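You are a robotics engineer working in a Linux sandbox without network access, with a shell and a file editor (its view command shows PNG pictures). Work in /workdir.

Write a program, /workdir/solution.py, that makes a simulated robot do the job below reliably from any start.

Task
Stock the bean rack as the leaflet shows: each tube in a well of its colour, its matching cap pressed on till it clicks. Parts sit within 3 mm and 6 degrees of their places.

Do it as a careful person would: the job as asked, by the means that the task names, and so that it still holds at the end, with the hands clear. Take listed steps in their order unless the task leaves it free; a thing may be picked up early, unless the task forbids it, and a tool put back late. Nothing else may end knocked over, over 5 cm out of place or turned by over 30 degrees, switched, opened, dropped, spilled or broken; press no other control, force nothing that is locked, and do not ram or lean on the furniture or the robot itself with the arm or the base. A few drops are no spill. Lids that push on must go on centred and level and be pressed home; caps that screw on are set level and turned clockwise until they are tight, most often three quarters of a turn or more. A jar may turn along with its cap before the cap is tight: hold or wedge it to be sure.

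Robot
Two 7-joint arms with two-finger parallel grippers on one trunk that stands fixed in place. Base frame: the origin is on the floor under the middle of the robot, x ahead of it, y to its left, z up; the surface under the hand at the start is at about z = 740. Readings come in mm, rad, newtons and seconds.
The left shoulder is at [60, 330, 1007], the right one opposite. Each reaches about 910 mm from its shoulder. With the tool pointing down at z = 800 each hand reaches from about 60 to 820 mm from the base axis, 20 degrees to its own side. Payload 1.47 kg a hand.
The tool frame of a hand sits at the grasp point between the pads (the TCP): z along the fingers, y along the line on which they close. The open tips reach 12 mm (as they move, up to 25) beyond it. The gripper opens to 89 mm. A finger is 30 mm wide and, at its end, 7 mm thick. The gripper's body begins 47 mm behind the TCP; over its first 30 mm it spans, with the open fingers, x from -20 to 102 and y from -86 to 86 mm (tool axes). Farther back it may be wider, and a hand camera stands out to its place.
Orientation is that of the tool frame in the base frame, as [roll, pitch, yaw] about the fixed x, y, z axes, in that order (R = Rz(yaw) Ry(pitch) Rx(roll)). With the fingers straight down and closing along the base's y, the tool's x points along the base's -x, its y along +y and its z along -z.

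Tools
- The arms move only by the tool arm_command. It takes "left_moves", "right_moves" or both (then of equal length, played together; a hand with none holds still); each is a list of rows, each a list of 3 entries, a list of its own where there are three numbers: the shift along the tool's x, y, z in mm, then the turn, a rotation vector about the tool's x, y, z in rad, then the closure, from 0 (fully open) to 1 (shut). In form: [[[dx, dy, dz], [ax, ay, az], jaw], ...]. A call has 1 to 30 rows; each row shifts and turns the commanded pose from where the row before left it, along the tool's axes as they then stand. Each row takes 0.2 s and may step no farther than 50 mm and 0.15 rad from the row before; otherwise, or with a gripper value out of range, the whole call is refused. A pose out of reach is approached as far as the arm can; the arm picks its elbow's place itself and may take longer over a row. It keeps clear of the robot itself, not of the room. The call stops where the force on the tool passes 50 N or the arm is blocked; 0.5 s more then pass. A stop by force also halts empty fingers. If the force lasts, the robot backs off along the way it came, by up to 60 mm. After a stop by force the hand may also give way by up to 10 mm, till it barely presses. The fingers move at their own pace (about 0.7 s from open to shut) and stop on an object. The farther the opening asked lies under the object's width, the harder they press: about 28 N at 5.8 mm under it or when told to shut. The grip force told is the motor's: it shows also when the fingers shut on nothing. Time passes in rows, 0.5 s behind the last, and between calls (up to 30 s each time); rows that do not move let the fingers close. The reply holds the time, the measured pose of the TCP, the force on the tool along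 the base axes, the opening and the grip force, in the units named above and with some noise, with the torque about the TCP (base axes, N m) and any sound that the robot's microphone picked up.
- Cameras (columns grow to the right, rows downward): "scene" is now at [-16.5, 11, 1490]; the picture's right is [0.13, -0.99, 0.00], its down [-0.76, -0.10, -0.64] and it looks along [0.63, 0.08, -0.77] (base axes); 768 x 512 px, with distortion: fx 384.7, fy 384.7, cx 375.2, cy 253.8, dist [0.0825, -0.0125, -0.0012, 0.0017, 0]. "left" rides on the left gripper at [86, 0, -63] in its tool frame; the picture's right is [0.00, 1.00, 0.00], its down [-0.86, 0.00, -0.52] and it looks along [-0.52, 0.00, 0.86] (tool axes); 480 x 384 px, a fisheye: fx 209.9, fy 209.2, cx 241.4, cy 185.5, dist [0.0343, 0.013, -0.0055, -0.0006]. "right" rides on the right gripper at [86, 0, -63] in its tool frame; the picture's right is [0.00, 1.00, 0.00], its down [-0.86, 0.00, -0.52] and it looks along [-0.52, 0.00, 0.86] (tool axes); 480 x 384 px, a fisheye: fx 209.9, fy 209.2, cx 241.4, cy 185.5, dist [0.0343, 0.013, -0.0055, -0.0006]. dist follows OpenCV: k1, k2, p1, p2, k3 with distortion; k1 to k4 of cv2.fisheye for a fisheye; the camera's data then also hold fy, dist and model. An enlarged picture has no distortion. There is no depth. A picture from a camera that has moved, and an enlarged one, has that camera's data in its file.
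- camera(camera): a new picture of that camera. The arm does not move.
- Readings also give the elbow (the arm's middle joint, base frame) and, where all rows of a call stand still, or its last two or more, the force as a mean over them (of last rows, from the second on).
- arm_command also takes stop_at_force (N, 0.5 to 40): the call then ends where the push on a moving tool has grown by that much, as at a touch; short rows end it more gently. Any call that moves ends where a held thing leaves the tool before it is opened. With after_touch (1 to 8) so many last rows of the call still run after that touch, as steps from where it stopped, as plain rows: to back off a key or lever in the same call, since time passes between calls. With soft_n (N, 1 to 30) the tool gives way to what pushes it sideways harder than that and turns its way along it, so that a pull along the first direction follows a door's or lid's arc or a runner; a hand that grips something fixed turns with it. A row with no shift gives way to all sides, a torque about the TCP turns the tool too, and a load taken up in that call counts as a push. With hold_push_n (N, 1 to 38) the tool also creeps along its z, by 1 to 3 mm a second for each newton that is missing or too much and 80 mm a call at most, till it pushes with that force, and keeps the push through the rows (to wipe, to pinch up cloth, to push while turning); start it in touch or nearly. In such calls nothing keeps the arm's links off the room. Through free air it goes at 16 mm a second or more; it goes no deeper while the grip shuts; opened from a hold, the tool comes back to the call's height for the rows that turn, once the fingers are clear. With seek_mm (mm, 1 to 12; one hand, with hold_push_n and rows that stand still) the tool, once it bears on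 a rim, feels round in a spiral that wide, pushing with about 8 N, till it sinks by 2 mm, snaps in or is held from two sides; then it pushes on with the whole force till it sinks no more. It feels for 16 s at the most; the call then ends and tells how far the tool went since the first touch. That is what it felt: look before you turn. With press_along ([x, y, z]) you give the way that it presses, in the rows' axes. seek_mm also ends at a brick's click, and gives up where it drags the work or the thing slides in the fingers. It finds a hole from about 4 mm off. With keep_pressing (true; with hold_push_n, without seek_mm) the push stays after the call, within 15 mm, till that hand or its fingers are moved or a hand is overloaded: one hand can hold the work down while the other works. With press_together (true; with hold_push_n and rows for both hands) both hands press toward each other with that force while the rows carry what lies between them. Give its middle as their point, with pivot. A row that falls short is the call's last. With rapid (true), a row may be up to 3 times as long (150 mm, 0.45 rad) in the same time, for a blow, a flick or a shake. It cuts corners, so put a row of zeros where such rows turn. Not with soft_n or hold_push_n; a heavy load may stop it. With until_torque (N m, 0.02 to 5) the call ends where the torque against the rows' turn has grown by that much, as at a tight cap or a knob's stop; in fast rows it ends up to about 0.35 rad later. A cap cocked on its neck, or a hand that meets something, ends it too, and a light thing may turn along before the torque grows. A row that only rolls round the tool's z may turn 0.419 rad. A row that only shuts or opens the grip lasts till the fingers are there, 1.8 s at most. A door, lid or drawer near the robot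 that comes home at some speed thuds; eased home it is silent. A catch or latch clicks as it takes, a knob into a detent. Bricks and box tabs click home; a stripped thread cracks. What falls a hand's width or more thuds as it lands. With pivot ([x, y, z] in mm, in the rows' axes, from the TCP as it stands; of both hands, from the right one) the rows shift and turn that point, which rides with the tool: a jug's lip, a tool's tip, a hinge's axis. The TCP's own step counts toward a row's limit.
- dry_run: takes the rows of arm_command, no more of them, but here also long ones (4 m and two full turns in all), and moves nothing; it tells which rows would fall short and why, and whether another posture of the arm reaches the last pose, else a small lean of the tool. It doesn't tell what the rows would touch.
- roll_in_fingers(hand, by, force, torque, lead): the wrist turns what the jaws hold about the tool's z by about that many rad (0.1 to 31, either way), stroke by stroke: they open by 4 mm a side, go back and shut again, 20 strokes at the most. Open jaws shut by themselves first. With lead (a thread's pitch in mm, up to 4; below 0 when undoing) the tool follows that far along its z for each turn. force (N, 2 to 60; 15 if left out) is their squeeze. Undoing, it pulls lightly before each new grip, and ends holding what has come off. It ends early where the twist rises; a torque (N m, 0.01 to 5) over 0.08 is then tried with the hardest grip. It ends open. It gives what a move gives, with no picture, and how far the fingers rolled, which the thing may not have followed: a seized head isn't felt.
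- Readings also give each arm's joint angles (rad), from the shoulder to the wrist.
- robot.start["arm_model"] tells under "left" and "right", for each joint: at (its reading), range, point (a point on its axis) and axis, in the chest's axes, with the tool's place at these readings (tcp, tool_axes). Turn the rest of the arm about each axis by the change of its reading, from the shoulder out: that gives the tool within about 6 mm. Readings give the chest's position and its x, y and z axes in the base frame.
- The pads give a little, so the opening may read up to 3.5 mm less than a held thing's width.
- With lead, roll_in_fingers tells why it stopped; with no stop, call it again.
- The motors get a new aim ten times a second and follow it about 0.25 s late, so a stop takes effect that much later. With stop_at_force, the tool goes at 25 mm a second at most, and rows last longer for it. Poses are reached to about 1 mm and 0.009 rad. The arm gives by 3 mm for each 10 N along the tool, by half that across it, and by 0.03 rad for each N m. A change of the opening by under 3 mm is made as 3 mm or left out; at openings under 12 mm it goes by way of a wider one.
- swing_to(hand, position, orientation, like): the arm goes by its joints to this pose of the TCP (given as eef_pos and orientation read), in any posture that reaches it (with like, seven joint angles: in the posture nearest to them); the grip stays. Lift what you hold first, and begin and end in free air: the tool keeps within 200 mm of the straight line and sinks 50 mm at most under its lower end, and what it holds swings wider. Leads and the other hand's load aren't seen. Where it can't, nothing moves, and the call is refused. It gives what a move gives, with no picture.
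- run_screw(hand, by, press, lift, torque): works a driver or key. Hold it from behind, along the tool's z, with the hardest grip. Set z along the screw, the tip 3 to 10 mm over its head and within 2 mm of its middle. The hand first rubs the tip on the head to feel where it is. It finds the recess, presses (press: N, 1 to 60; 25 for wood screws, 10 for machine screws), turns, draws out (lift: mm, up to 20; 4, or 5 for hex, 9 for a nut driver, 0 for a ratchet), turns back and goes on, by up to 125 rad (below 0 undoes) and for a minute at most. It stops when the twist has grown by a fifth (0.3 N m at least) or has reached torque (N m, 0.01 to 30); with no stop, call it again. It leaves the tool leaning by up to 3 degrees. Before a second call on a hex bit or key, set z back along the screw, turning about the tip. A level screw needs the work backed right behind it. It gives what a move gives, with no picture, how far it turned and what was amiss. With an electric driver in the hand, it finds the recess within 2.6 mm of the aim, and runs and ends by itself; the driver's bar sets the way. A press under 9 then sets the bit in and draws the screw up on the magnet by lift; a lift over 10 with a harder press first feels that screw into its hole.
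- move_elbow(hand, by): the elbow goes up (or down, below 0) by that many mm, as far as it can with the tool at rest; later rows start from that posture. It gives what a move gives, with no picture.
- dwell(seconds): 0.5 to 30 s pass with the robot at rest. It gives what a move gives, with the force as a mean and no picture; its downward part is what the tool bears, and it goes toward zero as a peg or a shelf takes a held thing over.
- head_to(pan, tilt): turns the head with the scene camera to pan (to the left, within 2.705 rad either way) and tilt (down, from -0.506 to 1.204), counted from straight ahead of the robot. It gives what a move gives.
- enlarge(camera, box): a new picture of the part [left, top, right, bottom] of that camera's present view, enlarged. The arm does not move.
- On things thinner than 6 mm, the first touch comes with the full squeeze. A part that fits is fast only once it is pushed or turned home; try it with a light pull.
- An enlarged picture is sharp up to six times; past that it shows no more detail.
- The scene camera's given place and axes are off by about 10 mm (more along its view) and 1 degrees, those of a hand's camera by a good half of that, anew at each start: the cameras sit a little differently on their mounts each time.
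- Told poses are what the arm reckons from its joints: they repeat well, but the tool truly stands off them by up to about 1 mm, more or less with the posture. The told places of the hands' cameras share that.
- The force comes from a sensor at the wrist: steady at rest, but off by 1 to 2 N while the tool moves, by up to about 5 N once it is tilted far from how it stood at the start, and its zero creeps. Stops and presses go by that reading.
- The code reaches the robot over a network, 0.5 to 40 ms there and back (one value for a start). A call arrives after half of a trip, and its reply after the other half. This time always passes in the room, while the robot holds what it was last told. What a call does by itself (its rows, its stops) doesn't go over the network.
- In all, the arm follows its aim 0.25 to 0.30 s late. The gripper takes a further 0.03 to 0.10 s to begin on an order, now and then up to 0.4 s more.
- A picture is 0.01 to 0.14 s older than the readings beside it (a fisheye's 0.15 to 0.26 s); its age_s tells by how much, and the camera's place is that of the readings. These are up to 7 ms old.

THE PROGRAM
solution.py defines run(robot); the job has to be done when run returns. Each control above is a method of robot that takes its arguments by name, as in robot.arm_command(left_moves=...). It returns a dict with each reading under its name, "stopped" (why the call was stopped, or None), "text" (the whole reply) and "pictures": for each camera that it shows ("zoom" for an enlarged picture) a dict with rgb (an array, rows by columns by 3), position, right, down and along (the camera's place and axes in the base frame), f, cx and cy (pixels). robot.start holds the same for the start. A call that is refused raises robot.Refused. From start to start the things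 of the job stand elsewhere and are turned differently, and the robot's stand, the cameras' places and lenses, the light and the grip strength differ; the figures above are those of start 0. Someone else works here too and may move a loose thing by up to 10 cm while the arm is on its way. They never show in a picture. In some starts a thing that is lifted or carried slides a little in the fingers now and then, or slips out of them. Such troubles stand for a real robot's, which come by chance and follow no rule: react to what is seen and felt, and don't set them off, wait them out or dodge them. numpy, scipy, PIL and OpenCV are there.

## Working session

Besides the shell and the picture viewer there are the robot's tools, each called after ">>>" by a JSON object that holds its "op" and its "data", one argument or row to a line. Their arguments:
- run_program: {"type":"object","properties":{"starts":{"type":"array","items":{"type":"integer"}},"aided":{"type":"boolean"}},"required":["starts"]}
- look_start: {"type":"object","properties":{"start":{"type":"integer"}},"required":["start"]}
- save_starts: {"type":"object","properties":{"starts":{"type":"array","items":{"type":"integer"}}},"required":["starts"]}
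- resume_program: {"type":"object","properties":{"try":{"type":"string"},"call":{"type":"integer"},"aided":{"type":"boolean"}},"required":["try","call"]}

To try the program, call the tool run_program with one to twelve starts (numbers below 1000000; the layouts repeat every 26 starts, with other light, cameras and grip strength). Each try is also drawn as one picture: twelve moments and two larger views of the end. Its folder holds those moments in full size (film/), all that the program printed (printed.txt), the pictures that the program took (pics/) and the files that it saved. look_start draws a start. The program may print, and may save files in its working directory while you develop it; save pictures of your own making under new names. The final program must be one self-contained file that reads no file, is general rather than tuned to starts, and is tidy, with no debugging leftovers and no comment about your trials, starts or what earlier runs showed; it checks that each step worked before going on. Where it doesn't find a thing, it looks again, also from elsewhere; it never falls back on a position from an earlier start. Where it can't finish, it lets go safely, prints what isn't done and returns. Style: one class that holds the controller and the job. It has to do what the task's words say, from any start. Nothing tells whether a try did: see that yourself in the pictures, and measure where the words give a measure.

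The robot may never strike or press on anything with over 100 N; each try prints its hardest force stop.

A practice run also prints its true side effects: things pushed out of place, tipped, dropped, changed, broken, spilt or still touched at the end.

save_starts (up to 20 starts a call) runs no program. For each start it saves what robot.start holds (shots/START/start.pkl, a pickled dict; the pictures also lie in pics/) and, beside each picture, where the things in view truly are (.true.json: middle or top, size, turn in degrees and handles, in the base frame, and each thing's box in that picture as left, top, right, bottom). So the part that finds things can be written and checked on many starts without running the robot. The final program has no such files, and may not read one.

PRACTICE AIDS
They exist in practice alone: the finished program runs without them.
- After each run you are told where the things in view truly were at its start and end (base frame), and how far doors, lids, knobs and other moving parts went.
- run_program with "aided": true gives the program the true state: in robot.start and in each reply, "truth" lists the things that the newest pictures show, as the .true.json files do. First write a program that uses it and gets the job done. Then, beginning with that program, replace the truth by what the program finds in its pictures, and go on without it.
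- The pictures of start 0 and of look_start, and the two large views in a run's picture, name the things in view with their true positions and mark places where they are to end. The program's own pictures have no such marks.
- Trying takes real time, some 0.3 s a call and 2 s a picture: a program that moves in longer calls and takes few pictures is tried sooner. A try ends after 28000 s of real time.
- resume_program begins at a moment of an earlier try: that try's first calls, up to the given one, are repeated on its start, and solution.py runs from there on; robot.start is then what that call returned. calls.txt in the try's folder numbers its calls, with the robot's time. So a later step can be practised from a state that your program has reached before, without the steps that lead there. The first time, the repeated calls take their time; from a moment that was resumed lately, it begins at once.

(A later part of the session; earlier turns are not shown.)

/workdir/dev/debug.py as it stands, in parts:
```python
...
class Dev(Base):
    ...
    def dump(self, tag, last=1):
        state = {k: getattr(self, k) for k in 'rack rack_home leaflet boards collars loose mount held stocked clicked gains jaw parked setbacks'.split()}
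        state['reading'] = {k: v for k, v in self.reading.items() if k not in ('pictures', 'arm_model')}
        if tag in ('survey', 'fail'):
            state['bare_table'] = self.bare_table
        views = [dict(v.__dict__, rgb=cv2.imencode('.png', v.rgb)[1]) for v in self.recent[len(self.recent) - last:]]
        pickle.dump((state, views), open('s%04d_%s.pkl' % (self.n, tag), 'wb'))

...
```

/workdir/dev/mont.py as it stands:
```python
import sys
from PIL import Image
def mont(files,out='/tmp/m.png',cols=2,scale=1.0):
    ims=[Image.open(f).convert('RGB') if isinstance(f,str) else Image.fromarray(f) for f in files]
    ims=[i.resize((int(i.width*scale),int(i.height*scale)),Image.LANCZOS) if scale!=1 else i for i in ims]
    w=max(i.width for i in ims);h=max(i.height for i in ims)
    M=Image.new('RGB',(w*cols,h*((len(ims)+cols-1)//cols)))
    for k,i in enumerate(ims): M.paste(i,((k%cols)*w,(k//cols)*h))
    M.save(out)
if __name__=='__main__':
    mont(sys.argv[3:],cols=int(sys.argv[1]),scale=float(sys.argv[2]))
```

>>> {"op": "run_program", "data": {
  "starts": [55],
  "aided": true
}}

```text
start 55: the program ran to its end; ended at 270 s after 77 calls; force stops 0; side effects: none; picture: runs/027_start55/film.png
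truly, at the start (base frame, mm): tube rack middle [688.0, 11.0, 763.0], turned -3.0 degrees; bean tube middle [617.0, 212.0, 799.0], turned 116.0 degrees; bean tube middle [745.0, 368.0, 799.0], turned 25.0 degrees; bean tube middle [681.0, 482.0, 755.0], turned -179.0 degrees; bean tube middle [779.0, 108.0, 755.0], turned 36.0 degrees; bean tube middle [764.0, 201.0, 799.0], turned 77.0 degrees; bean tube middle [528.0, 412.0, 755.0], turned 91.0 degrees; bean tube middle [748.0, 262.0, 799.0], turned 180.0 degrees; dosing funnel middle [560.0, -249.0, 763.0], turned -26.0 degrees; bean mister middle [628.0, 299.0, 796.0], turned 37.0 degrees; tube cap middle [809.0, -172.0, 758.0], turned -131.0 degrees; tube cap middle [727.0, -155.0, 758.0], turned -84.0 degrees; tube cap middle [710.0, -332.0, 758.0], turned -90.0 degrees; tube cap middle [591.0, -378.0, 753.0], turned 177.0 degrees; tube cap middle [640.0, -151.0, 758.0], turned -2.0 degrees; tube cap middle [772.0, -334.0, 758.0], turned 39.0 degrees
truly, at the end (base frame, mm): tube rack middle [688.0, 11.0, 763.0], turned -3.0 degrees; bean tube middle [618.0, 211.0, 799.0], turned 108.0 degrees; bean tube middle [745.0, 368.0, 799.0], turned 25.0 degrees; bean tube middle [681.0, 482.0, 755.0], turned -179.0 degrees; bean tube middle [779.0, 108.0, 755.0], turned 36.0 degrees; bean tube middle [764.0, 201.0, 799.0], turned 77.0 degrees; bean tube middle [528.0, 412.0, 755.0], turned 91.0 degrees; bean tube middle [748.0, 262.0, 799.0], turned 180.0 degrees; dosing funnel middle [560.0, -249.0, 763.0], turned -26.0 degrees; bean mister middle [628.0, 299.0, 796.0], turned 37.0 degrees; tube cap middle [809.0, -172.0, 758.0], turned -131.0 degrees; tube cap middle [727.0, -155.0, 758.0], turned -84.0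 degrees; tube cap middle [710.0, -332.0, 758.0], turned -90.0 degrees; tube cap middle [591.0, -378.0, 753.0], turned 177.0 degrees; tube cap middle [640.0, -151.0, 758.0], turned -2.0 degrees; tube cap middle [772.0, -334.0, 758.0], turned 39.0 degrees
.1   0.   -0.07 -0.01  0.04] None
left 18 4.0s e0 [0.45 0.06 0.53] err [ 0.43 -1.04 -0.57] 0.009 dq [ 0.04  0.01 -0.07 -0.02  0.05  0.01 -0.03] None
left 16 4.4s e0 [ 0.27 -0.13  0.57] err [-0.64 -0.62  0.77] 0.004 dq [ 0.   -0.   -0.01 -0.    0.01  0.   -0.  ] None
left 14 3.2s e0 [-0.17 -0.24  0.2 ] err [ 0.95 -0.29 -0.27] 0.006 dq [ 0.07  0.   -0.1   0.    0.07 -0.   -0.04] None
left 23 5.1s e0 [ 0.4  -0.02 -0.09] err [ 0.41  0.63 -1.44] 0.005 dq [-0.07  0.01  0.12 -0.01 -0.1   0.01  0.05] None
left 24 5.2s e0 [-0.22 -0.09  0.08] err [ 0.68  0.04 -0.09] 0.006 dq [-0.13  0.02  0.23 -0.01 -0.12 -0.02  0.08] None
left 17 3.9s e0 [0.45 0.08 0.48] err [-0.25 -0.21 -0.91] 0.004 dq [ 0.15  0.01 -0.25  0.    0.18 -0.01 -0.08] None
left 29 6.2s e0 [0.52 0.13 0.18] err [-0.14 -0.86 -0.42] 0.003 dq [-0.11  0.01  0.2   0.01 -0.1  -0.03  0.06] None
right 26 5.7s e0 [-0.05  0.52  0.43] err [-0.51 -0.7   1.45] 0.006 dq [ 0.12  0.   -0.23  0.    0.25  0.02 -0.12] None
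right 19 4.2s e0 [0.46 0.34 0.43] err [-1.82  0.74 -0.62] 0.007 dq [-0.3   0.01  0.32 -0.   -0.07  0.01  0.05] None
right 25 5.4s e0 [-0.    1.03 -0.26] err [ 1.04 -1.4  -0.69] 0.002 dq [-0.25  0.04  0.44 -0.   -0.34  0.    0.15] None
right 15 3.4s e0 [ 0.39 -0.19  0.23] err [ 0.73  0.36 -0.68] 0.007 dq [-0.12  0.01  0.16 -0.02 -0.1   0.01  0.06] None
right 8 2.8s e0 [ 0.34 -0.64  0.04] err [-0.18 -1.58 -1.46] 0.004 dq [ 0.02 -0.   -0.04  0.01  0.04 -0.01 -0.02] None
right 23 5.0s e0 [ 0.2  -0.55 -0.1 ] err [-0.97 -0.57 -0.62] 0.005 dq [ 0.44  0.   -0.45  0.01  0.01 -0.03 -0.  ] None
right 19 4.2s e0 [-0.38  0.38  0.8 ] err [-0.13 -0.07 -0.61] 0.003 dq [ 0.05  0.01 -0.1  -0.01  0.08  0.03 -0.02] None
right 8 1.9s e0 [-0.41  0.07 -0.55] err [-0.03 -0.03  0.24] 0.007 dq [-0.13  0.    0.14 -0.   -0.02  0.    0.02] None
right 23 5.1s e0 [0.24 0.78 0.56] err [ 0.24 -1.62 -0.63] 0.002 dq [-0.14  0.    0.23  0.02 -0.12 -0.04  0.08] None
right 17 3.8s e0 [0.15 0.39 0.17] err [ 0.25 -1.95 -1.23] 0.005 dq [-0.07 -0.    0.11  0.01 -0.07 -0.01  0.03] None
right 22 4.8s e0 [-0.23 -0.27  0.07] err [ 0.29 -0.03 -0.01] 0.003 dq [-0.08  0.    0.14  0.   -0.07 -0.03  0.04] None
right 26 5.6s e0 [ 0.56 -0.11 -0.22] err [-0.13 -0.11  0.19] 0.002 dq [-0.1   0.    0.18  0.01 -0.08 -0.03  0.06] None
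right 25 5.4s e0 [0.62 0.24 0.47] err [ 0.03 -0.28 -0.04] 0.004 dq [-0.11  0.    0.18  0.01 -0.08 -0.03  0.05] None
right 28 6.0s e0 [ 0.11 -0.1  -0.28] err [0.47 0.17 0.21] 0.002 dq [-0.11  0.01  0.19 -0.   -0.1  -0.02  0.06] None
```

```bash
cd /workdir; head -18 runs/027_start55/printed.txt; cp dev/final_v18.py solution.py; awk '$2>1080 && $2<1215' runs/018_start83/calls.txt | awk '{printf "%s:%s:%s ", $1,$2,substr($4,1,5)} END{print ""}' | fold -w 200
```

```text
hop 15 1.7
hop 30 0.8
hop 60 0.9
hop 120 1.3
hop 240 2.2
left 42 10.1s e0 [ 0.44 -0.49  0.16] err [ 1.62 -2.89 -2.8 ] 0.009 dq [-0.    0.02  0.01 -0.02  0.    0.01  0.  ] None
left 33 7.7s e0 [ 0.47 -0.8   0.06] err [ 0.36 -0.43 -0.92] 0.008 dq [-0.01 -0.    0.02  0.   -0.01 -0.01  0.01] None
left 35 7.9s e0 [ 0.47 -0.02  0.27] err [-2.84  0.57 -3.01] 0.008 dq [ 0.04 -0.   -0.06  0.01  0.02  0.01 -0.02] None
left 48 10.6s e0 [ 0.52 -0.03  0.22] err [-1.94  0.2   1.31] 0.002 dq [-0.06 -0.01  0.07  0.   -0.    0.01  0.  ] None
left 34 7.8s e0 [ 0.02 -0.89 -0.48] err [-1.03  1.02 -1.  ] 0.007 dq [ 0.   -0.    0.    0.01 -0.01 -0.    0.01] None
left 36 9.1s e0 [ 0.42 -0.31 -0.26] err [-2.09  3.41 -0.14] 0.004 dq [-0.59  0.11  0.77  0.02 -0.35  0.01  0.24] None
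left 17 3.7s e0 [0.12 0.33 0.59] err [ 0.66 -0.39 -1.02] 0.003 dq [-0.18  0.03  0.36  0.   -0.31 -0.01  0.12] None
left 18 4.0s e0 [ 0.22  0.14 -0.28] err [-0.63 -0.69 -0.38] 0.006 dq [-0.18  0.01  0.37  0.02 -0.3  -0.04  0.11] None
left 21 4.6s e0 [ 0.26 -0.4   0.99] err [-0.66 -0.06 -2.22] 0.004 dq [-0.39  0.02  0.44  0.01 -0.12 -0.02  0.09] None
left 12 2.8s e0 [0.64 0.94 0.37] err [-0.55 -1.32  1.04] 0.007 dq [-0.07  0.    0.1   0.   -0.07 -0.01  0.04] None
left 18 4.0s e0 [0.45 0.06 0.53] err [ 0.43 -1.04 -0.57] 0.009 dq [ 0.04  0.01 -0.07 -0.02  0.05  0.01 -0.03] None
left 16 4.4s e0 [ 0.27 -0.13  0.57] err [-0.64 -0.62  0.77] 0.004 dq [ 0.   -0.   -0.01 -0.    0.01  0.   -0.  ] None
left 14 3.2s e0 [-0.17 -0.24  0.2 ] err [ 0.95 -0.29 -0.27] 0.006 dq [ 0.07  0.   -0.1   0.    0.07 -0.   -0.04] None
1023:1081.0:dwell 1024:1081.0:enlar 1025:1082.0:dwell 1026:1082.0:enlar 1027:1083.8:arm_c 1028:1084.8:dwell 1029:1084.8:enlar 1030:1084.8:enlar 1031:1084.8:enlar 1032:1084.9:enlar 1033:1087.2:arm_c 10
34:1087.9:arm_c 1035:1088.6:arm_c 1036:1089.4:arm_c 1037:1092.5:arm_c 1038:1094.1:arm_c 1039:1095.0:arm_c 1040:1096.4:arm_c 1041:1097.4:dwell 1042:1097.4:enlar 1043:1097.5:enlar 1044:1097.5:enlar 1045
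:1097.5:enlar 1046:1098.6:swing 1047:1099.8:arm_c 1048:1100.8:dwell 1049:1100.8:enlar 1050:1102.4:arm_c 1051:1103.4:dwell 1052:1105.3:arm_c 1053:1106.1:arm_c 1054:1106.8:arm_c 1055:1107.6:arm_c 1056:1
108.7:arm_c 1057:1109.7:arm_c 1058:1115.0:swing 1059:1116.8:swing 1060:1117.8:dwell 1061:1117.8:enlar 1062:1117.9:enlar 1063:1117.9:enlar 1064:1117.9:enlar 1065:1120.9:swing 1066:1121.9:dwell 1067:112
2.0:enlar 1068:1122.0:enlar 1069:1122.0:enlar 1070:1122.0:enlar 1071:1127.8:swing 1072:1128.5:arm_c 1073:1129.5:dwell 1074:1129.5:enlar 1075:1130.7:arm_c 1076:1131.4:arm_c 1077:1132.4:dwell 1078:1132.
4:enlar 1079:1134.6:arm_c 1080:1135.6:arm_c 1081:1138.0:arm_c 1082:1140.3:swing 1083:1141.3:dwell 1084:1141.3:enlar 1085:1142.3:dwell 1086:1142.3:enlar 1087:1143.6:swing 1088:1144.6:dwell 1089:1144.6:
enlar 1090:1150.1:arm_c 1091:1153.0:arm_c 1092:1154.0:arm_c 1093:1156.4:arm_c 1094:1160.6:swing 1095:1161.6:dwell 1096:1161.6:enlar 1097:1161.6:enlar 1098:1161.6:enlar 1099:1161.7:enlar 1100:1164.5:sw
ing 1101:1165.5:dwell 1102:1165.5:enlar 1103:1165.5:enlar 1104:1165.5:enlar 1105:1165.5:enlar 1106:1169.4:swing 1107:1170.2:arm_c 1108:1171.2:dwell 1109:1171.2:enlar 1110:1172.3:arm_c 1111:1173.1:arm_
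c 1112:1174.1:dwell 1113:1174.1:enlar 1114:1176.3:arm_c 1115:1177.2:arm_c 1116:1179.6:arm_c 1117:1183.0:swing 1118:1184.0:dwell 1119:1184.0:enlar 1120:1189.5:arm_c 1121:1192.2:arm_c 1122:1193.2:arm_c 
1123:1195.4:arm_c 1124:1199.9:swing 1125:1200.9:dwell 1126:1200.9:enlar 1127:1200.9:enlar 1128:1200.9:enlar 1129:1200.9:enlar 1130:1204.1:swing 1131:1205.1:dwell 1132:1205.1:enlar 1133:1205.1:enlar 11
34:1205.2:enlar 1135:1205.2:enlar 1136:1209.9:swing 1137:1210.8:arm_c 1138:1211.8:dwell 1139:1211.8:enlar 1140:1212.6:arm_c 1141:1213.8:arm_c 1142:1214.8:dwell 1143:1214.8:enlar 
```

```bash
cd /workdir; awk '$1>1142 && $1<1175' runs/018_start83/calls.txt | awk '{printf "%s:%s:%s ", $1,$2,substr($4,1,5)} END{print ""}' | fold -w 200
```

```text
1143:1214.8:enlar 1144:1217.0:arm_c 1145:1217.9:arm_c 1146:1220.3:arm_c 1147:1221.3:swing 1148:1223.6:swing 1149:1224.4:swing 1150:1225.4:dwell 1151:1225.4:enlar 1152:1226.5:dwell 1153:1226.5:enlar 11
54:1227.8:dwell 1155:1227.8:enlar 1156:1232.4:arm_c 1157:1233.2:arm_c 1158:1234.2:dwell 1159:1234.2:enlar 1160:1234.2:enlar 1161:1234.2:enlar 1162:1234.2:enlar 1163:1235.9:arm_c 1164:1236.7:arm_c 1165
:1237.4:arm_c 1166:1239.6:arm_c 1167:1240.3:arm_c 1168:1241.1:arm_c 1169:1241.8:arm_c 1170:1242.6:arm_c 1171:1243.3:arm_c 1172:1244.1:arm_c 1173:1246.1:arm_c 1174:1246.9:arm_c 
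```

```bash
cd /workdir; awk '$1>1174 && $1<1290' runs/018_start83/calls.txt | awk '{printf "%s:%s:%s ", $1,$2,substr($4,1,5)} END{print ""}' | fold -w 200
```

```text
1175:1247.6:arm_c 1176:1248.4:arm_c 1177:1249.1:arm_c 1178:1249.8:arm_c 1179:1250.6:arm_c 1180:1252.9:arm_c 1181:1253.6:arm_c 1182:1254.4:arm_c 1183:1255.1:arm_c 1184:1255.9:arm_c 1185:1256.6:arm_c 11
86:1257.4:arm_c 1187:1259.4:arm_c 1188:1260.1:arm_c 1189:1261.1:arm_c 1190:1261.8:arm_c 1191:1263.8:arm_c 1192:1264.5:arm_c 1193:1265.3:arm_c 1194:1266.0:arm_c 1195:1266.8:arm_c 1196:1267.5:arm_c 1197
:1268.3:arm_c 1198:1270.5:arm_c 1199:1271.2:arm_c 1200:1272.0:arm_c 1201:1272.7:arm_c 1202:1273.5:arm_c 1203:1274.2:arm_c 1204:1276.8:arm_c 1205:1277.5:arm_c 1206:1280.1:arm_c 1207:1280.9:arm_c 1208:1
281.6:arm_c 1209:1282.4:arm_c 1210:1283.1:arm_c 1211:1283.9:arm_c 1212:1284.6:arm_c 1213:1287.2:arm_c 1214:1288.0:arm_c 1215:1288.7:arm_c 1216:1289.5:arm_c 1217:1290.2:arm_c 1218:1291.0:arm_c 1219:129
1.7:arm_c 1220:1294.4:arm_c 1221:1295.1:arm_c 1222:1297.2:arm_c 1223:1300.5:swing 1224:1301.5:dwell 1225:1301.5:enlar 1226:1301.5:enlar 1227:1301.5:enlar 1228:1301.5:enlar 1229:1301.5:enlar 1230:1301.
6:enlar 1231:1302.8:dwell 1232:1302.8:enlar 1233:1304.5:dwell 1234:1304.5:enlar 1235:1304.5:enlar 1236:1304.5:enlar 1237:1304.6:enlar 1238:1304.6:enlar 1239:1304.6:enlar 1240:1305.9:dwell 1241:1305.9:
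enlar 1242:1307.6:dwell 1243:1307.6:enlar 1244:1307.6:enlar 1245:1307.6:enlar 1246:1307.6:enlar 1247:1307.6:enlar 1248:1307.7:enlar 1249:1309.0:dwell 1250:1309.0:enlar 1251:1310.7:dwell 1252:1310.7:en
lar 1253:1310.7:enlar 1254:1310.7:enlar 1255:1310.7:enlar 1256:1310.8:enlar 1257:1310.8:enlar 1258:1312.1:dwell 1259:1312.1:enlar 1260:1313.7:dwell 1261:1313.7:enlar 1262:1313.8:enlar 1263:1313.8:enla
r 1264:1313.8:enlar 1265:1313.8:enlar 1266:1313.8:enlar 1267:1315.1:dwell 1268:1315.1:enlar 1269:1319.5:swing 1270:1320.5:dwell 1271:1320.5:enlar 1272:1320.5:enlar 1273:1320.5:enlar 1274:1320.5:enlar 
1275:1323.8:swing 1276:1324.8:dwell 1277:1324.8:enlar 1278:1324.8:enlar 1279:1324.8:enlar 1280:1324.8:enlar 1281:1329.2:swing 1282:1331.1:arm_c 1283:1332.1:dwell 1284:1332.1:enlar 1285:1333.2:arm_c 12
86:1334.0:arm_c 1287:1335.0:dwell 1288:1335.0:enlar 1289:1337.2:arm_c 
```

```bash
cd /workdir; cat > solution.py <<'E'
import pickle
def run(robot):
    print(robot.start["text"][:900])
    for cam in ("left", "right", "scene"):
        r = robot.camera(camera=cam)
        print(cam, [t for t in r.get("truth", []) if t["name"] in ("bean mister", "tube rack")])
    pics = [robot.enlarge(camera=c, box=[150, 110, 330, 330]) for c in ("left", "right")]
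    robot.enlarge(camera="scene", box=[330, 130, 450, 250])
    pickle.dump((dict(robot.start), pics), open("state.pkl", "wb"))
E
```

```text
(no output)
```

>>> {"op": "resume_program", "data": {
  "try": "018_start83",
  "call": 1166,
  "aided": true
}}

```text
start 83: the program ran to its end; ended at 1240 s after 6 calls; force stops 0; side effects: cellar mister is still touched; picture: runs/028_start83/film.png
truly, at the start (base frame, mm): tube rack middle [656.0, -51.0, 763.0], turned -167.0 degrees; bean tube middle [546.0, 425.0, 755.0], turned -178.0 degrees; bean tube middle [710.0, 326.0, 799.0], turned -89.0 degrees; bean tube middle [557.0, 239.0, 799.0], turned 169.0 degrees; bean tube middle [750.0, 184.0, 799.0], turned 101.0 degrees; bean tube middle [644.0, 181.0, 799.0], turned -89.0 degrees; bean tube middle [622.0, 433.0, 755.0], turned 3.0 degrees; bean tube middle [712.0, 432.0, 755.0], turned 1.0 degrees; dosing funnel middle [555.0, -282.0, 773.0], turned -26.0 degrees; bean mister middle [554.0, 92.0, 755.0], turned 2.0 degrees; tube cap middle [730.0, -313.0, 758.0], turned 79.0 degrees; tube cap middle [552.0, -206.0, 758.0], turned 139.0 degrees; tube cap middle [671.0, -407.0, 758.0], turned -144.0 degrees; tube cap middle [548.0, -400.0, 758.0], turned 114.0 degrees; tube cap middle [749.0, -377.0, 758.0], turned 48.0 degrees; tube cap middle [722.0, -242.0, 758.0], turned -94.0 degrees
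truly, at the end (base frame, mm): tube rack middle [656.0, -51.0, 763.0], turned -167.0 degrees; bean tube middle [584.0, -96.0, 817.0], turned 175.0 degrees; bean tube middle [689.0, -72.0, 817.0], turned -121.0 degrees; bean tube middle [636.0, -84.0, 817.0], turned 167.0 degrees; bean tube middle [742.0, -60.0, 817.0], turned 83.0 degrees; bean tube middle [703.0, -11.0, 799.0], turned -121.0 degrees; bean tube middle [651.0, -24.0, 799.0], turned 79.0 degrees; bean tube middle [598.0, -35.0, 799.0], turned 60.0 degrees; dosing funnel middle [555.0, -282.0, 773.0], turned -26.0 degrees; bean mister middle [755.0, 0.0, 812.0], turned 51.0 degrees; tube cap middle [651.0, -24.0, 844.0], turned 123.0 degrees; tube cap middle [689.0, -72.0, 862.0], turned -119.0 degrees; tube cap middle [636.0, -84.0, 862.0], turned -98.0 degrees; tube cap middle [742.0, -60.0, 862.0], turned 132.0 degrees; tube cap middle [703.0, -11.0, 844.0], turned 93.0 degrees; tube cap middle [584.0, -96.0, 862.0], turned -49.0 degrees
t: 1239.6
left_eef_pos: [752.4, 9.6, 857.1]
left_orientation: [3.14, 0.557, 1.834]
left_ft_force: [0.3, 1.8, 0.3]
left_ft_torque: [-0.02, 0.05, -0.07]
left_grip_width: 19.6
left_grip_force: 28.2
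left_joint angles: [0.321, 0.972, 0.009, 1.03, 0.586, 0.895, 1.845]
left_elbow: [317.8, 244.1, 1129.0]
right_eef_pos: [330.2, -520.0, 1030.3]
right_orientation: [-3.14, 0.003, -0.597]
right_ft_force: [-0.1, 0.7, 0.5]
right_ft_torque: [-0.14, 0.0, -0.02]
right_grip_width: 0.0
right_grip_force: 15.5
right_joint angles: [-0.613, -0.504, -0.002, 2.332, 0.002, 1.318, -0.017]
right_elbow: [-17.9, -275.0, 1289.0]
left joints allow a turn about the tool's z of: [5.411, -1.222]
chest position: [-0.1, 0.0, 1007.0]
chest axes: [[1.0, 0.0, 0.0], [0.0, 1.0, 0.0], [0.0, 0.0, 1.0]]
head pan, tilt: [0.0, 0.859]
stopped in row 8 (left hand): the force on the tool changed by as much as was asked; the commanded pos
left [{'name': 'tube rack', 'centre': [656.0, -51.0, 763.0], 'size': [276.0, 112.0, 46.0], 'yaw': -167.0, 'tilt': 0, 'foot_top_z': [740.0, 786.0]}, {'name': 'bean mister', 'centre': [755.0, 0.0, 812.0], 'size': [30.0, 30.0, 92.0], 'yaw': 51.0, 'tilt': 0, 'foot_top_z': [766.0, 858.0]}]
right [{'name': 'tube rack', 'centre': [656.0, -51.0, 763.0], 'size': [276.0, 112.0, 46.0], 'yaw': -167.0, 'tilt': 0, 'foot_top_z': [740.0, 786.0]}, {'name': 'bean mister', 'centre': [755.0, 0.0, 812.0], 'size': [30.0, 30.0, 92.0], 'yaw': 51.0, 'tilt': 0, 'foot_top_z': [766.0, 858.0]}]
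scene [{'name': 'tube rack', 'centre': [656.0, -51.0, 763.0], 'size': [276.0, 112.0, 46.0], 'yaw': -167.0, 'tilt': 0, 'foot_top_z': [740.0, 786.0]}, {'name': 'bean mister', 'centre': [755.0, 0.0, 812.0], 'size': [30.0, 30.0, 92.0], 'yaw': 51.0, 'tilt': 0, 'foot_top_z': [766.0, 858.0]}]
```

```bash
cd /workdir/dev; ls ../runs/028_start83/pics; python3 - <<'E'
import cv2,glob
from mont import mont
fs=sorted(glob.glob('/workdir/runs/028_start83/pics/*.png'))
print(len(fs))
fs=fs[-6:]
mont([cv2.imread(f)[...,::-1] for f in (fs[0],fs[3],fs[5])],cols=3)
E
```

```text
1224_left.json
1224_left.png
1225_right.json
1225_right.png
1226_scene.json
1226_scene.png
1227_zoom.json
1227_zoom.png
1228_zoom.json
1228_zoom.png
1229_zoom.json
1229_zoom.png
6
```

View /tmp/m.png

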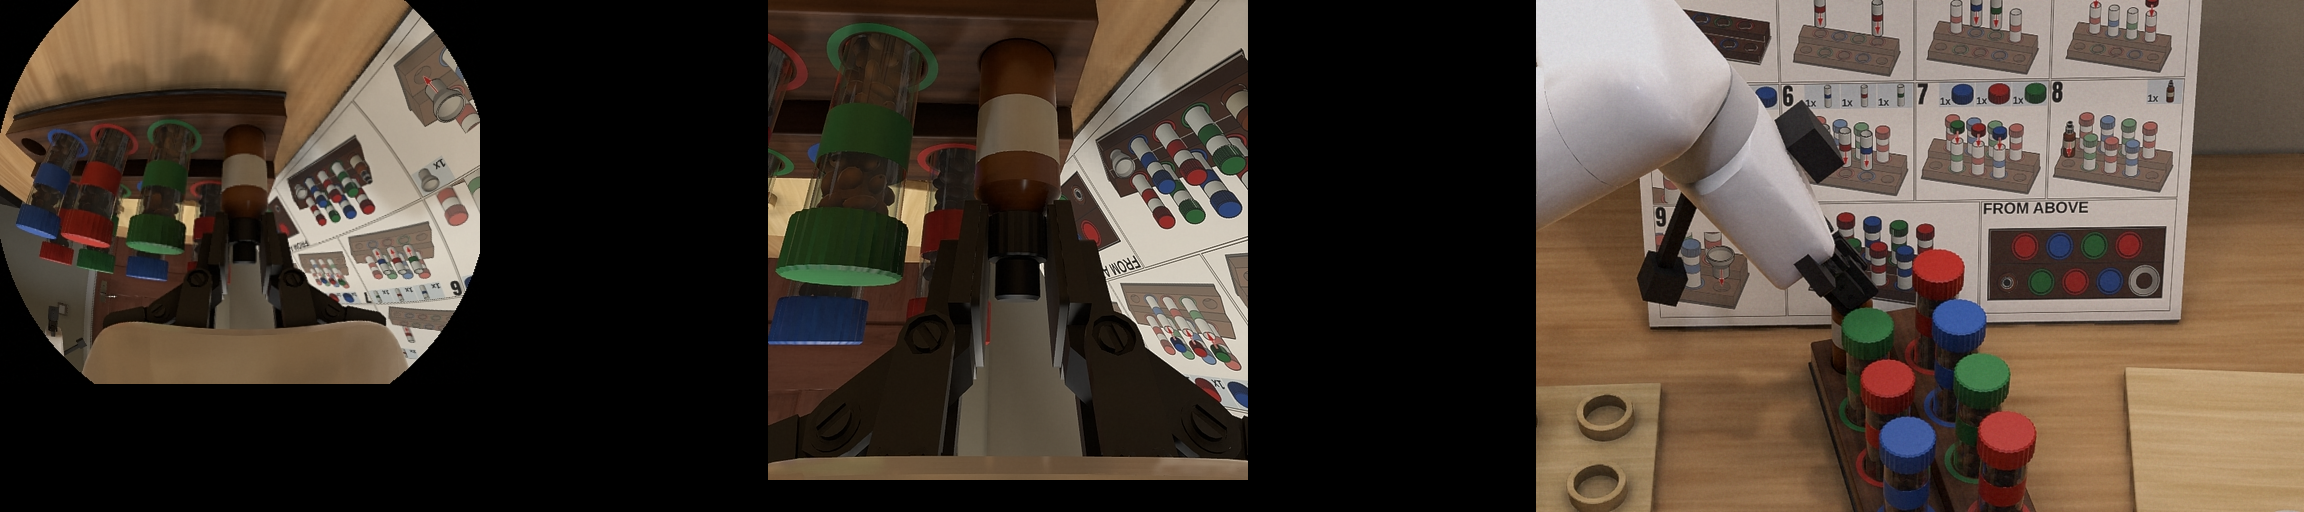

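```bash
cd /workdir; cat > solution.py <<'E'
import numpy as np
from scipy.spatial.transform import Rotation as R
def run(robot):
    st = dict(robot.start)
    def go(d, n=1, **k):
        F = R.from_euler("xyz", st["left_orientation"]).as_matrix()
        r = robot.arm_command(left_moves=[[(np.array(d) @ F / n).tolist(), [0, 0, 0], 1.0]] * n, **k); st.update(r)
        print(np.round(d, 1), k.get("stop_at_force"), r["left_eef_pos"], r["left_orientation"], r["left_ft_force"], r["left_ft_torque"], (r["stopped"] or "")[:18])
    p0 = np.array(st["left_eef_pos"])
    for off in ([0, 0], [0, 1], [1, 0.5], [-1, 0.5], [0, 2], [0, -1]):
        go([0, 0, 4])
        for a in range(3):
            go((p0 + [*off, 5.5] - st["left_eef_pos"]) * (0.8 if a else 1))
        go([0, 0, -9], 13, stop_at_force=4.5)
        print()
E
```

```text
(no output)
```

>>> {"op": "resume_program", "data": {
  "try": "018_start83",
  "call": 1166,
  "aided": true
}}

```text
start 83: the program ran to its end; ended at 1276 s after 30 calls; force stops 0; side effects: cellar mister is still touched; picture: runs/029_start83/film.png
truly, at the start (base frame, mm): tube rack middle [656.0, -51.0, 763.0], turned -167.0 degrees; bean tube middle [546.0, 425.0, 755.0], turned -178.0 degrees; bean tube middle [710.0, 326.0, 799.0], turned -89.0 degrees; bean tube middle [557.0, 239.0, 799.0], turned 169.0 degrees; bean tube middle [750.0, 184.0, 799.0], turned 101.0 degrees; bean tube middle [644.0, 181.0, 799.0], turned -89.0 degrees; bean tube middle [622.0, 433.0, 755.0], turned 3.0 degrees; bean tube middle [712.0, 432.0, 755.0], turned 1.0 degrees; dosing funnel middle [555.0, -282.0, 773.0], turned -26.0 degrees; bean mister middle [554.0, 92.0, 755.0], turned 2.0 degrees; tube cap middle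 [730.0, -313.0, 758.0], turned 79.0 degrees; tube cap middle [552.0, -206.0, 758.0], turned 139.0 degrees; tube cap middle [671.0, -407.0, 758.0], turned -144.0 degrees; tube cap middle [548.0, -400.0, 758.0], turned 114.0 degrees; tube cap middle [749.0, -377.0, 758.0], turned 48.0 degrees; tube cap middle [722.0, -242.0, 758.0], turned -94.0 degrees
truly, at the end (base frame, mm): tube rack middle [656.0, -51.0, 763.0], turned -167.0 degrees; bean tube middle [584.0, -96.0, 817.0], turned 175.0 degrees; bean tube middle [689.0, -72.0, 817.0], turned -121.0 degrees; bean tube middle [636.0, -84.0, 817.0], turned 167.0 degrees; bean tube middle [742.0, -60.0, 817.0], turned 83.0 degrees; bean tube middle [703.0, -11.0, 799.0], turned -121.0 degrees; bean tube middle [651.0, -24.0, 799.0], turned 79.0 degrees; bean tube middle [598.0, -35.0, 799.0], turned 60.0 degrees; dosing funnel middle [555.0, -282.0, 773.0], turned -26.0 degrees; bean mister middle [756.0, -1.0, 814.0], turned 51.0 degrees; tube cap middle [651.0, -24.0, 844.0], turned 123.0 degrees; tube cap middle [689.0, -72.0, 862.0], turned -119.0 degrees; tube cap middle [636.0, -84.0, 862.0], turned -98.0 degrees; tube cap middle [742.0, -60.0, 862.0], turned 132.0 degrees; tube cap middle [703.0, -11.0, 844.0], turned 93.0 degrees; tube cap middle [584.0, -96.0, 862.0], turned -49.0 degrees
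] None [752.5, 9.0, 861.0] [3.138, 0.559, 1.833] [0.6, 1.2, -0.4] [-0.14, 0.08, -0.1] 
[-0.1  1.6  1.6] None [752.7, 11.6, 863.4] [3.138, 0.559, 1.834] [0.7, 1.1, -0.1] [-0.11, 0.09, -0.1] 
[-0.2 -0.8 -0.6] None [752.4, 10.1, 861.2] [3.14, 0.559, 1.834] [0.8, 1.3, 0.2] [-0.12, 0.11, -0.11] 
[0.  0.4 1.1] None [752.6, 10.1, 863.7] [3.14, 0.559, 1.834] [0.9, 1.6, 0.2] [-0.14, 0.12, -0.12] 
[ 0  0 -9] 4.5 [752.6, 10.7, 854.0] [3.14, 0.559, 1.834] [0.6, 1.3, 0.0] [-0.12, 0.08, -0.09] 

[0 0 4] None [752.5, 10.6, 857.6] [3.14, 0.559, 1.834] [0.5, 1.3, -0.2] [-0.14, 0.08, -0.09] 
[ 0.9 -0.5  5. ] None [753.3, 11.0, 861.9] [3.14, 0.559, 1.834] [0.8, 1.3, -0.4] [-0.14, 0.1, -0.11] 
[ 0.1 -0.7  0.6] None [753.4, 9.7, 863.1] [3.138, 0.559, 1.834] [0.6, 1.3, -0.1] [-0.13, 0.08, -0.1] 
[ 0.   0.3 -0.4] None [753.4, 9.8, 862.8] [3.14, 0.559, 1.834] [0.5, 1.4, -0.2] [-0.16, 0.07, -0.09] 
[ 0  0 -9] 4.5 [752.6, 10.5, 856.2] [3.14, 0.559, 1.834] [0.5, 1.3, 0.2] [-0.12, 0.08, -0.09] stopped in row 13 

[0 0 4] None [752.8, 10.5, 861.0] [3.138, 0.559, 1.834] [0.6, 1.1, 0.1] [-0.1, 0.09, -0.09] 
[-1.4 -0.4  1.6] None [751.5, 9.1, 863.4] [3.138, 0.559, 1.834] [0.5, 1.4, -0.4] [-0.17, 0.06, -0.09] 
[-0.1  0.8 -0.6] None [751.6, 10.3, 861.8] [3.14, 0.559, 1.834] [0.6, 1.1, -0.2] [-0.13, 0.07, -0.08] 
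[-0.2 -0.2  0.6] None [751.7, 10.0, 862.8] [3.14, 0.559, 1.834] [0.6, 1.2, -0.3] [-0.14, 0.06, -0.08] 
[ 0  0 -9] 4.5 [751.7, 11.3, 853.6] [3.14, 0.559, 1.834] [0.3, 1.2, 0.1] [-0.11, 0.05, -0.07] 

[0 0 4] None [751.6, 11.0, 857.4] [3.14, 0.559, 1.834] [0.6, 1.3, -0.6] [-0.17, 0.06, -0.09] 
[0.8 0.6 5.2] None [752.4, 11.8, 862.0] [3.14, 0.559, 1.834] [0.9, 0.9, -0.3] [-0.1, 0.09, -0.09] 
[ 0.  -0.2  0.5] None [752.0, 10.7, 862.4] [3.14, 0.559, 1.834] [0.3, 1.3, -0.2] [-0.15, 0.05, -0.07] 
[0.3 0.7 0.2] None [752.1, 12.1, 863.3] [3.14, 0.559, 1.834] [0.5, 1.5, -0.1] [-0.16, 0.08, -0.09] 
[ 0  0 -9] 4.5 [751.7, 12.1, 852.1] [3.141, 0.562, 1.836] [1.1, -0.4, -1.0] [-0.31, 0.08, -0.1] 

[0 0 4] None [752.4, 12.9, 857.9] [3.138, 0.559, 1.834] [0.6, 1.5, -0.5] [-0.19, 0.08, -0.1] 
[ 0.  -4.3  4.7] None [752.3, 8.1, 862.9] [3.138, 0.559, 1.834] [0.8, 1.6, -0.1] [-0.18, 0.1, -0.12] 
[ 0.1  0.4 -0.2] None [752.3, 8.2, 862.5] [3.14, 0.559, 1.834] [0.5, 1.3, -0.2] [-0.15, 0.06, -0.09] 
[0.1 0.3 0.1] None [752.4, 9.0, 861.8] [3.14, 0.559, 1.834] [0.8, 1.2, -0.5] [-0.15, 0.1, -0.1] 
[ 0  0 -9] 4.5 [752.2, 8.8, 859.0] [3.14, 0.56, 1.835] [0.8, 1.1, 1.2] [-0.14, 0.09, -0.09] stopped in row 11
```

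```bash
cd /workdir; cat runs/029_start83/printed.txt
```

```text
[0 0 4] None [752.3, 9.5, 861.0] [3.14, 0.559, 1.834] [0.8, 1.3, 0.0] [-0.12, 0.1, -0.11] 
[0.1 0.1 1.6] None [752.3, 9.1, 863.8] [3.138, 0.559, 1.834] [0.5, 1.4, -0.1] [-0.14, 0.06, -0.08] 
[ 0.1  0.4 -1. ] None [752.6, 10.2, 862.3] [3.14, 0.559, 1.834] [0.6, 1.0, -0.1] [-0.09, 0.06, -0.09] 
[-0.2 -0.5  0.2] None [752.4, 9.1, 862.2] [3.14, 0.559, 1.834] [0.7, 1.0, 0.1] [-0.08, 0.1, -0.1] 
[ 0  0 -9] 4.5 [752.2, 10.1, 855.5] [3.141, 0.559, 1.834] [0.9, 1.0, -0.1] [-0.09, 0.12, -0.1] stopped in row 13 

[0 0 4] None [752.5, 9.0, 861.0] [3.138, 0.559, 1.833] [0.6, 1.2, -0.4] [-0.14, 0.08, -0.1] 
[-0.1  1.6  1.6] None [752.7, 11.6, 863.4] [3.138, 0.559, 1.834] [0.7, 1.1, -0.1] [-0.11, 0.09, -0.1] 
[-0.2 -0.8 -0.6] None [752.4, 10.1, 861.2] [3.14, 0.559, 1.834] [0.8, 1.3, 0.2] [-0.12, 0.11, -0.11] 
[0.  0.4 1.1] None [752.6, 10.1, 863.7] [3.14, 0.559, 1.834] [0.9, 1.6, 0.2] [-0.14, 0.12, -0.12] 
[ 0  0 -9] 4.5 [752.6, 10.7, 854.0] [3.14, 0.559, 1.834] [0.6, 1.3, 0.0] [-0.12, 0.08, -0.09] 

[0 0 4] None [752.5, 10.6, 857.6] [3.14, 0.559, 1.834] [0.5, 1.3, -0.2] [-0.14, 0.08, -0.09] 
[ 0.9 -0.5  5. ] None [753.3, 11.0, 861.9] [3.14, 0.559, 1.834] [0.8, 1.3, -0.4] [-0.14, 0.1, -0.11] 
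[ 0.1 -0.7  0.6] None [753.4, 9.7, 863.1] [3.138, 0.559, 1.834] [0.6, 1.3, -0.1] [-0.13, 0.08, -0.1] 
[ 0.   0.3 -0.4] None [753.4, 9.8, 862.8] [3.14, 0.559, 1.834] [0.5, 1.4, -0.2] [-0.16, 0.07, -0.09] 
[ 0  0 -9] 4.5 [752.6, 10.5, 856.2] [3.14, 0.559, 1.834] [0.5, 1.3, 0.2] [-0.12, 0.08, -0.09] stopped in row 13 

[0 0 4] None [752.8, 10.5, 861.0] [3.138, 0.559, 1.834] [0.6, 1.1, 0.1] [-0.1, 0.09, -0.09] 
[-1.4 -0.4  1.6] None [751.5, 9.1, 863.4] [3.138, 0.559, 1.834] [0.5, 1.4, -0.4] [-0.17, 0.06, -0.09] 
[-0.1  0.8 -0.6] None [751.6, 10.3, 861.8] [3.14, 0.559, 1.834] [0.6, 1.1, -0.2] [-0.13, 0.07, -0.08] 
[-0.2 -0.2  0.6] None [751.7, 10.0, 862.8] [3.14, 0.559, 1.834] [0.6, 1.2, -0.3] [-0.14, 0.06, -0.08] 
[ 0  0 -9] 4.5 [751.7, 11.3, 853.6] [3.14, 0.559, 1.834] [0.3, 1.2, 0.1] [-0.11, 0.05, -0.07] 

[0 0 4] None [751.6, 11.0, 857.4] [3.14, 0.559, 1.834] [0.6, 1.3, -0.6] [-0.17, 0.06, -0.09] 
[0.8 0.6 5.2] None [752.4, 11.8, 862.0] [3.14, 0.559, 1.834] [0.9, 0.9, -0.3] [-0.1, 0.09, -0.09] 
[ 0.  -0.2  0.5] None [752.0, 10.7, 862.4] [3.14, 0.559, 1.834] [0.3, 1.3, -0.2] [-0.15, 0.05, -0.07] 
[0.3 0.7 0.2] None [752.1, 12.1, 863.3] [3.14, 0.559, 1.834] [0.5, 1.5, -0.1] [-0.16, 0.08, -0.09] 
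[ 0  0 -9] 4.5 [751.7, 12.1, 852.1] [3.141, 0.562, 1.836] [1.1, -0.4, -1.0] [-0.31, 0.08, -0.1] 

[0 0 4] None [752.4, 12.9, 857.9] [3.138, 0.559, 1.834] [0.6, 1.5, -0.5] [-0.19, 0.08, -0.1] 
[ 0.  -4.3  4.7] None [752.3, 8.1, 862.9] [3.138, 0.559, 1.834] [0.8, 1.6, -0.1] [-0.18, 0.1, -0.12] 
[ 0.1  0.4 -0.2] None [752.3, 8.2, 862.5] [3.14, 0.559, 1.834] [0.5, 1.3, -0.2] [-0.15, 0.06, -0.09] 
[0.1 0.3 0.1] None [752.4, 9.0, 861.8] [3.14, 0.559, 1.834] [0.8, 1.2, -0.5] [-0.15, 0.1, -0.1] 
[ 0  0 -9] 4.5 [752.2, 8.8, 859.0] [3.14, 0.56, 1.835] [0.8, 1.1, 1.2] [-0.14, 0.09, -0.09] stopped in row 11 
```

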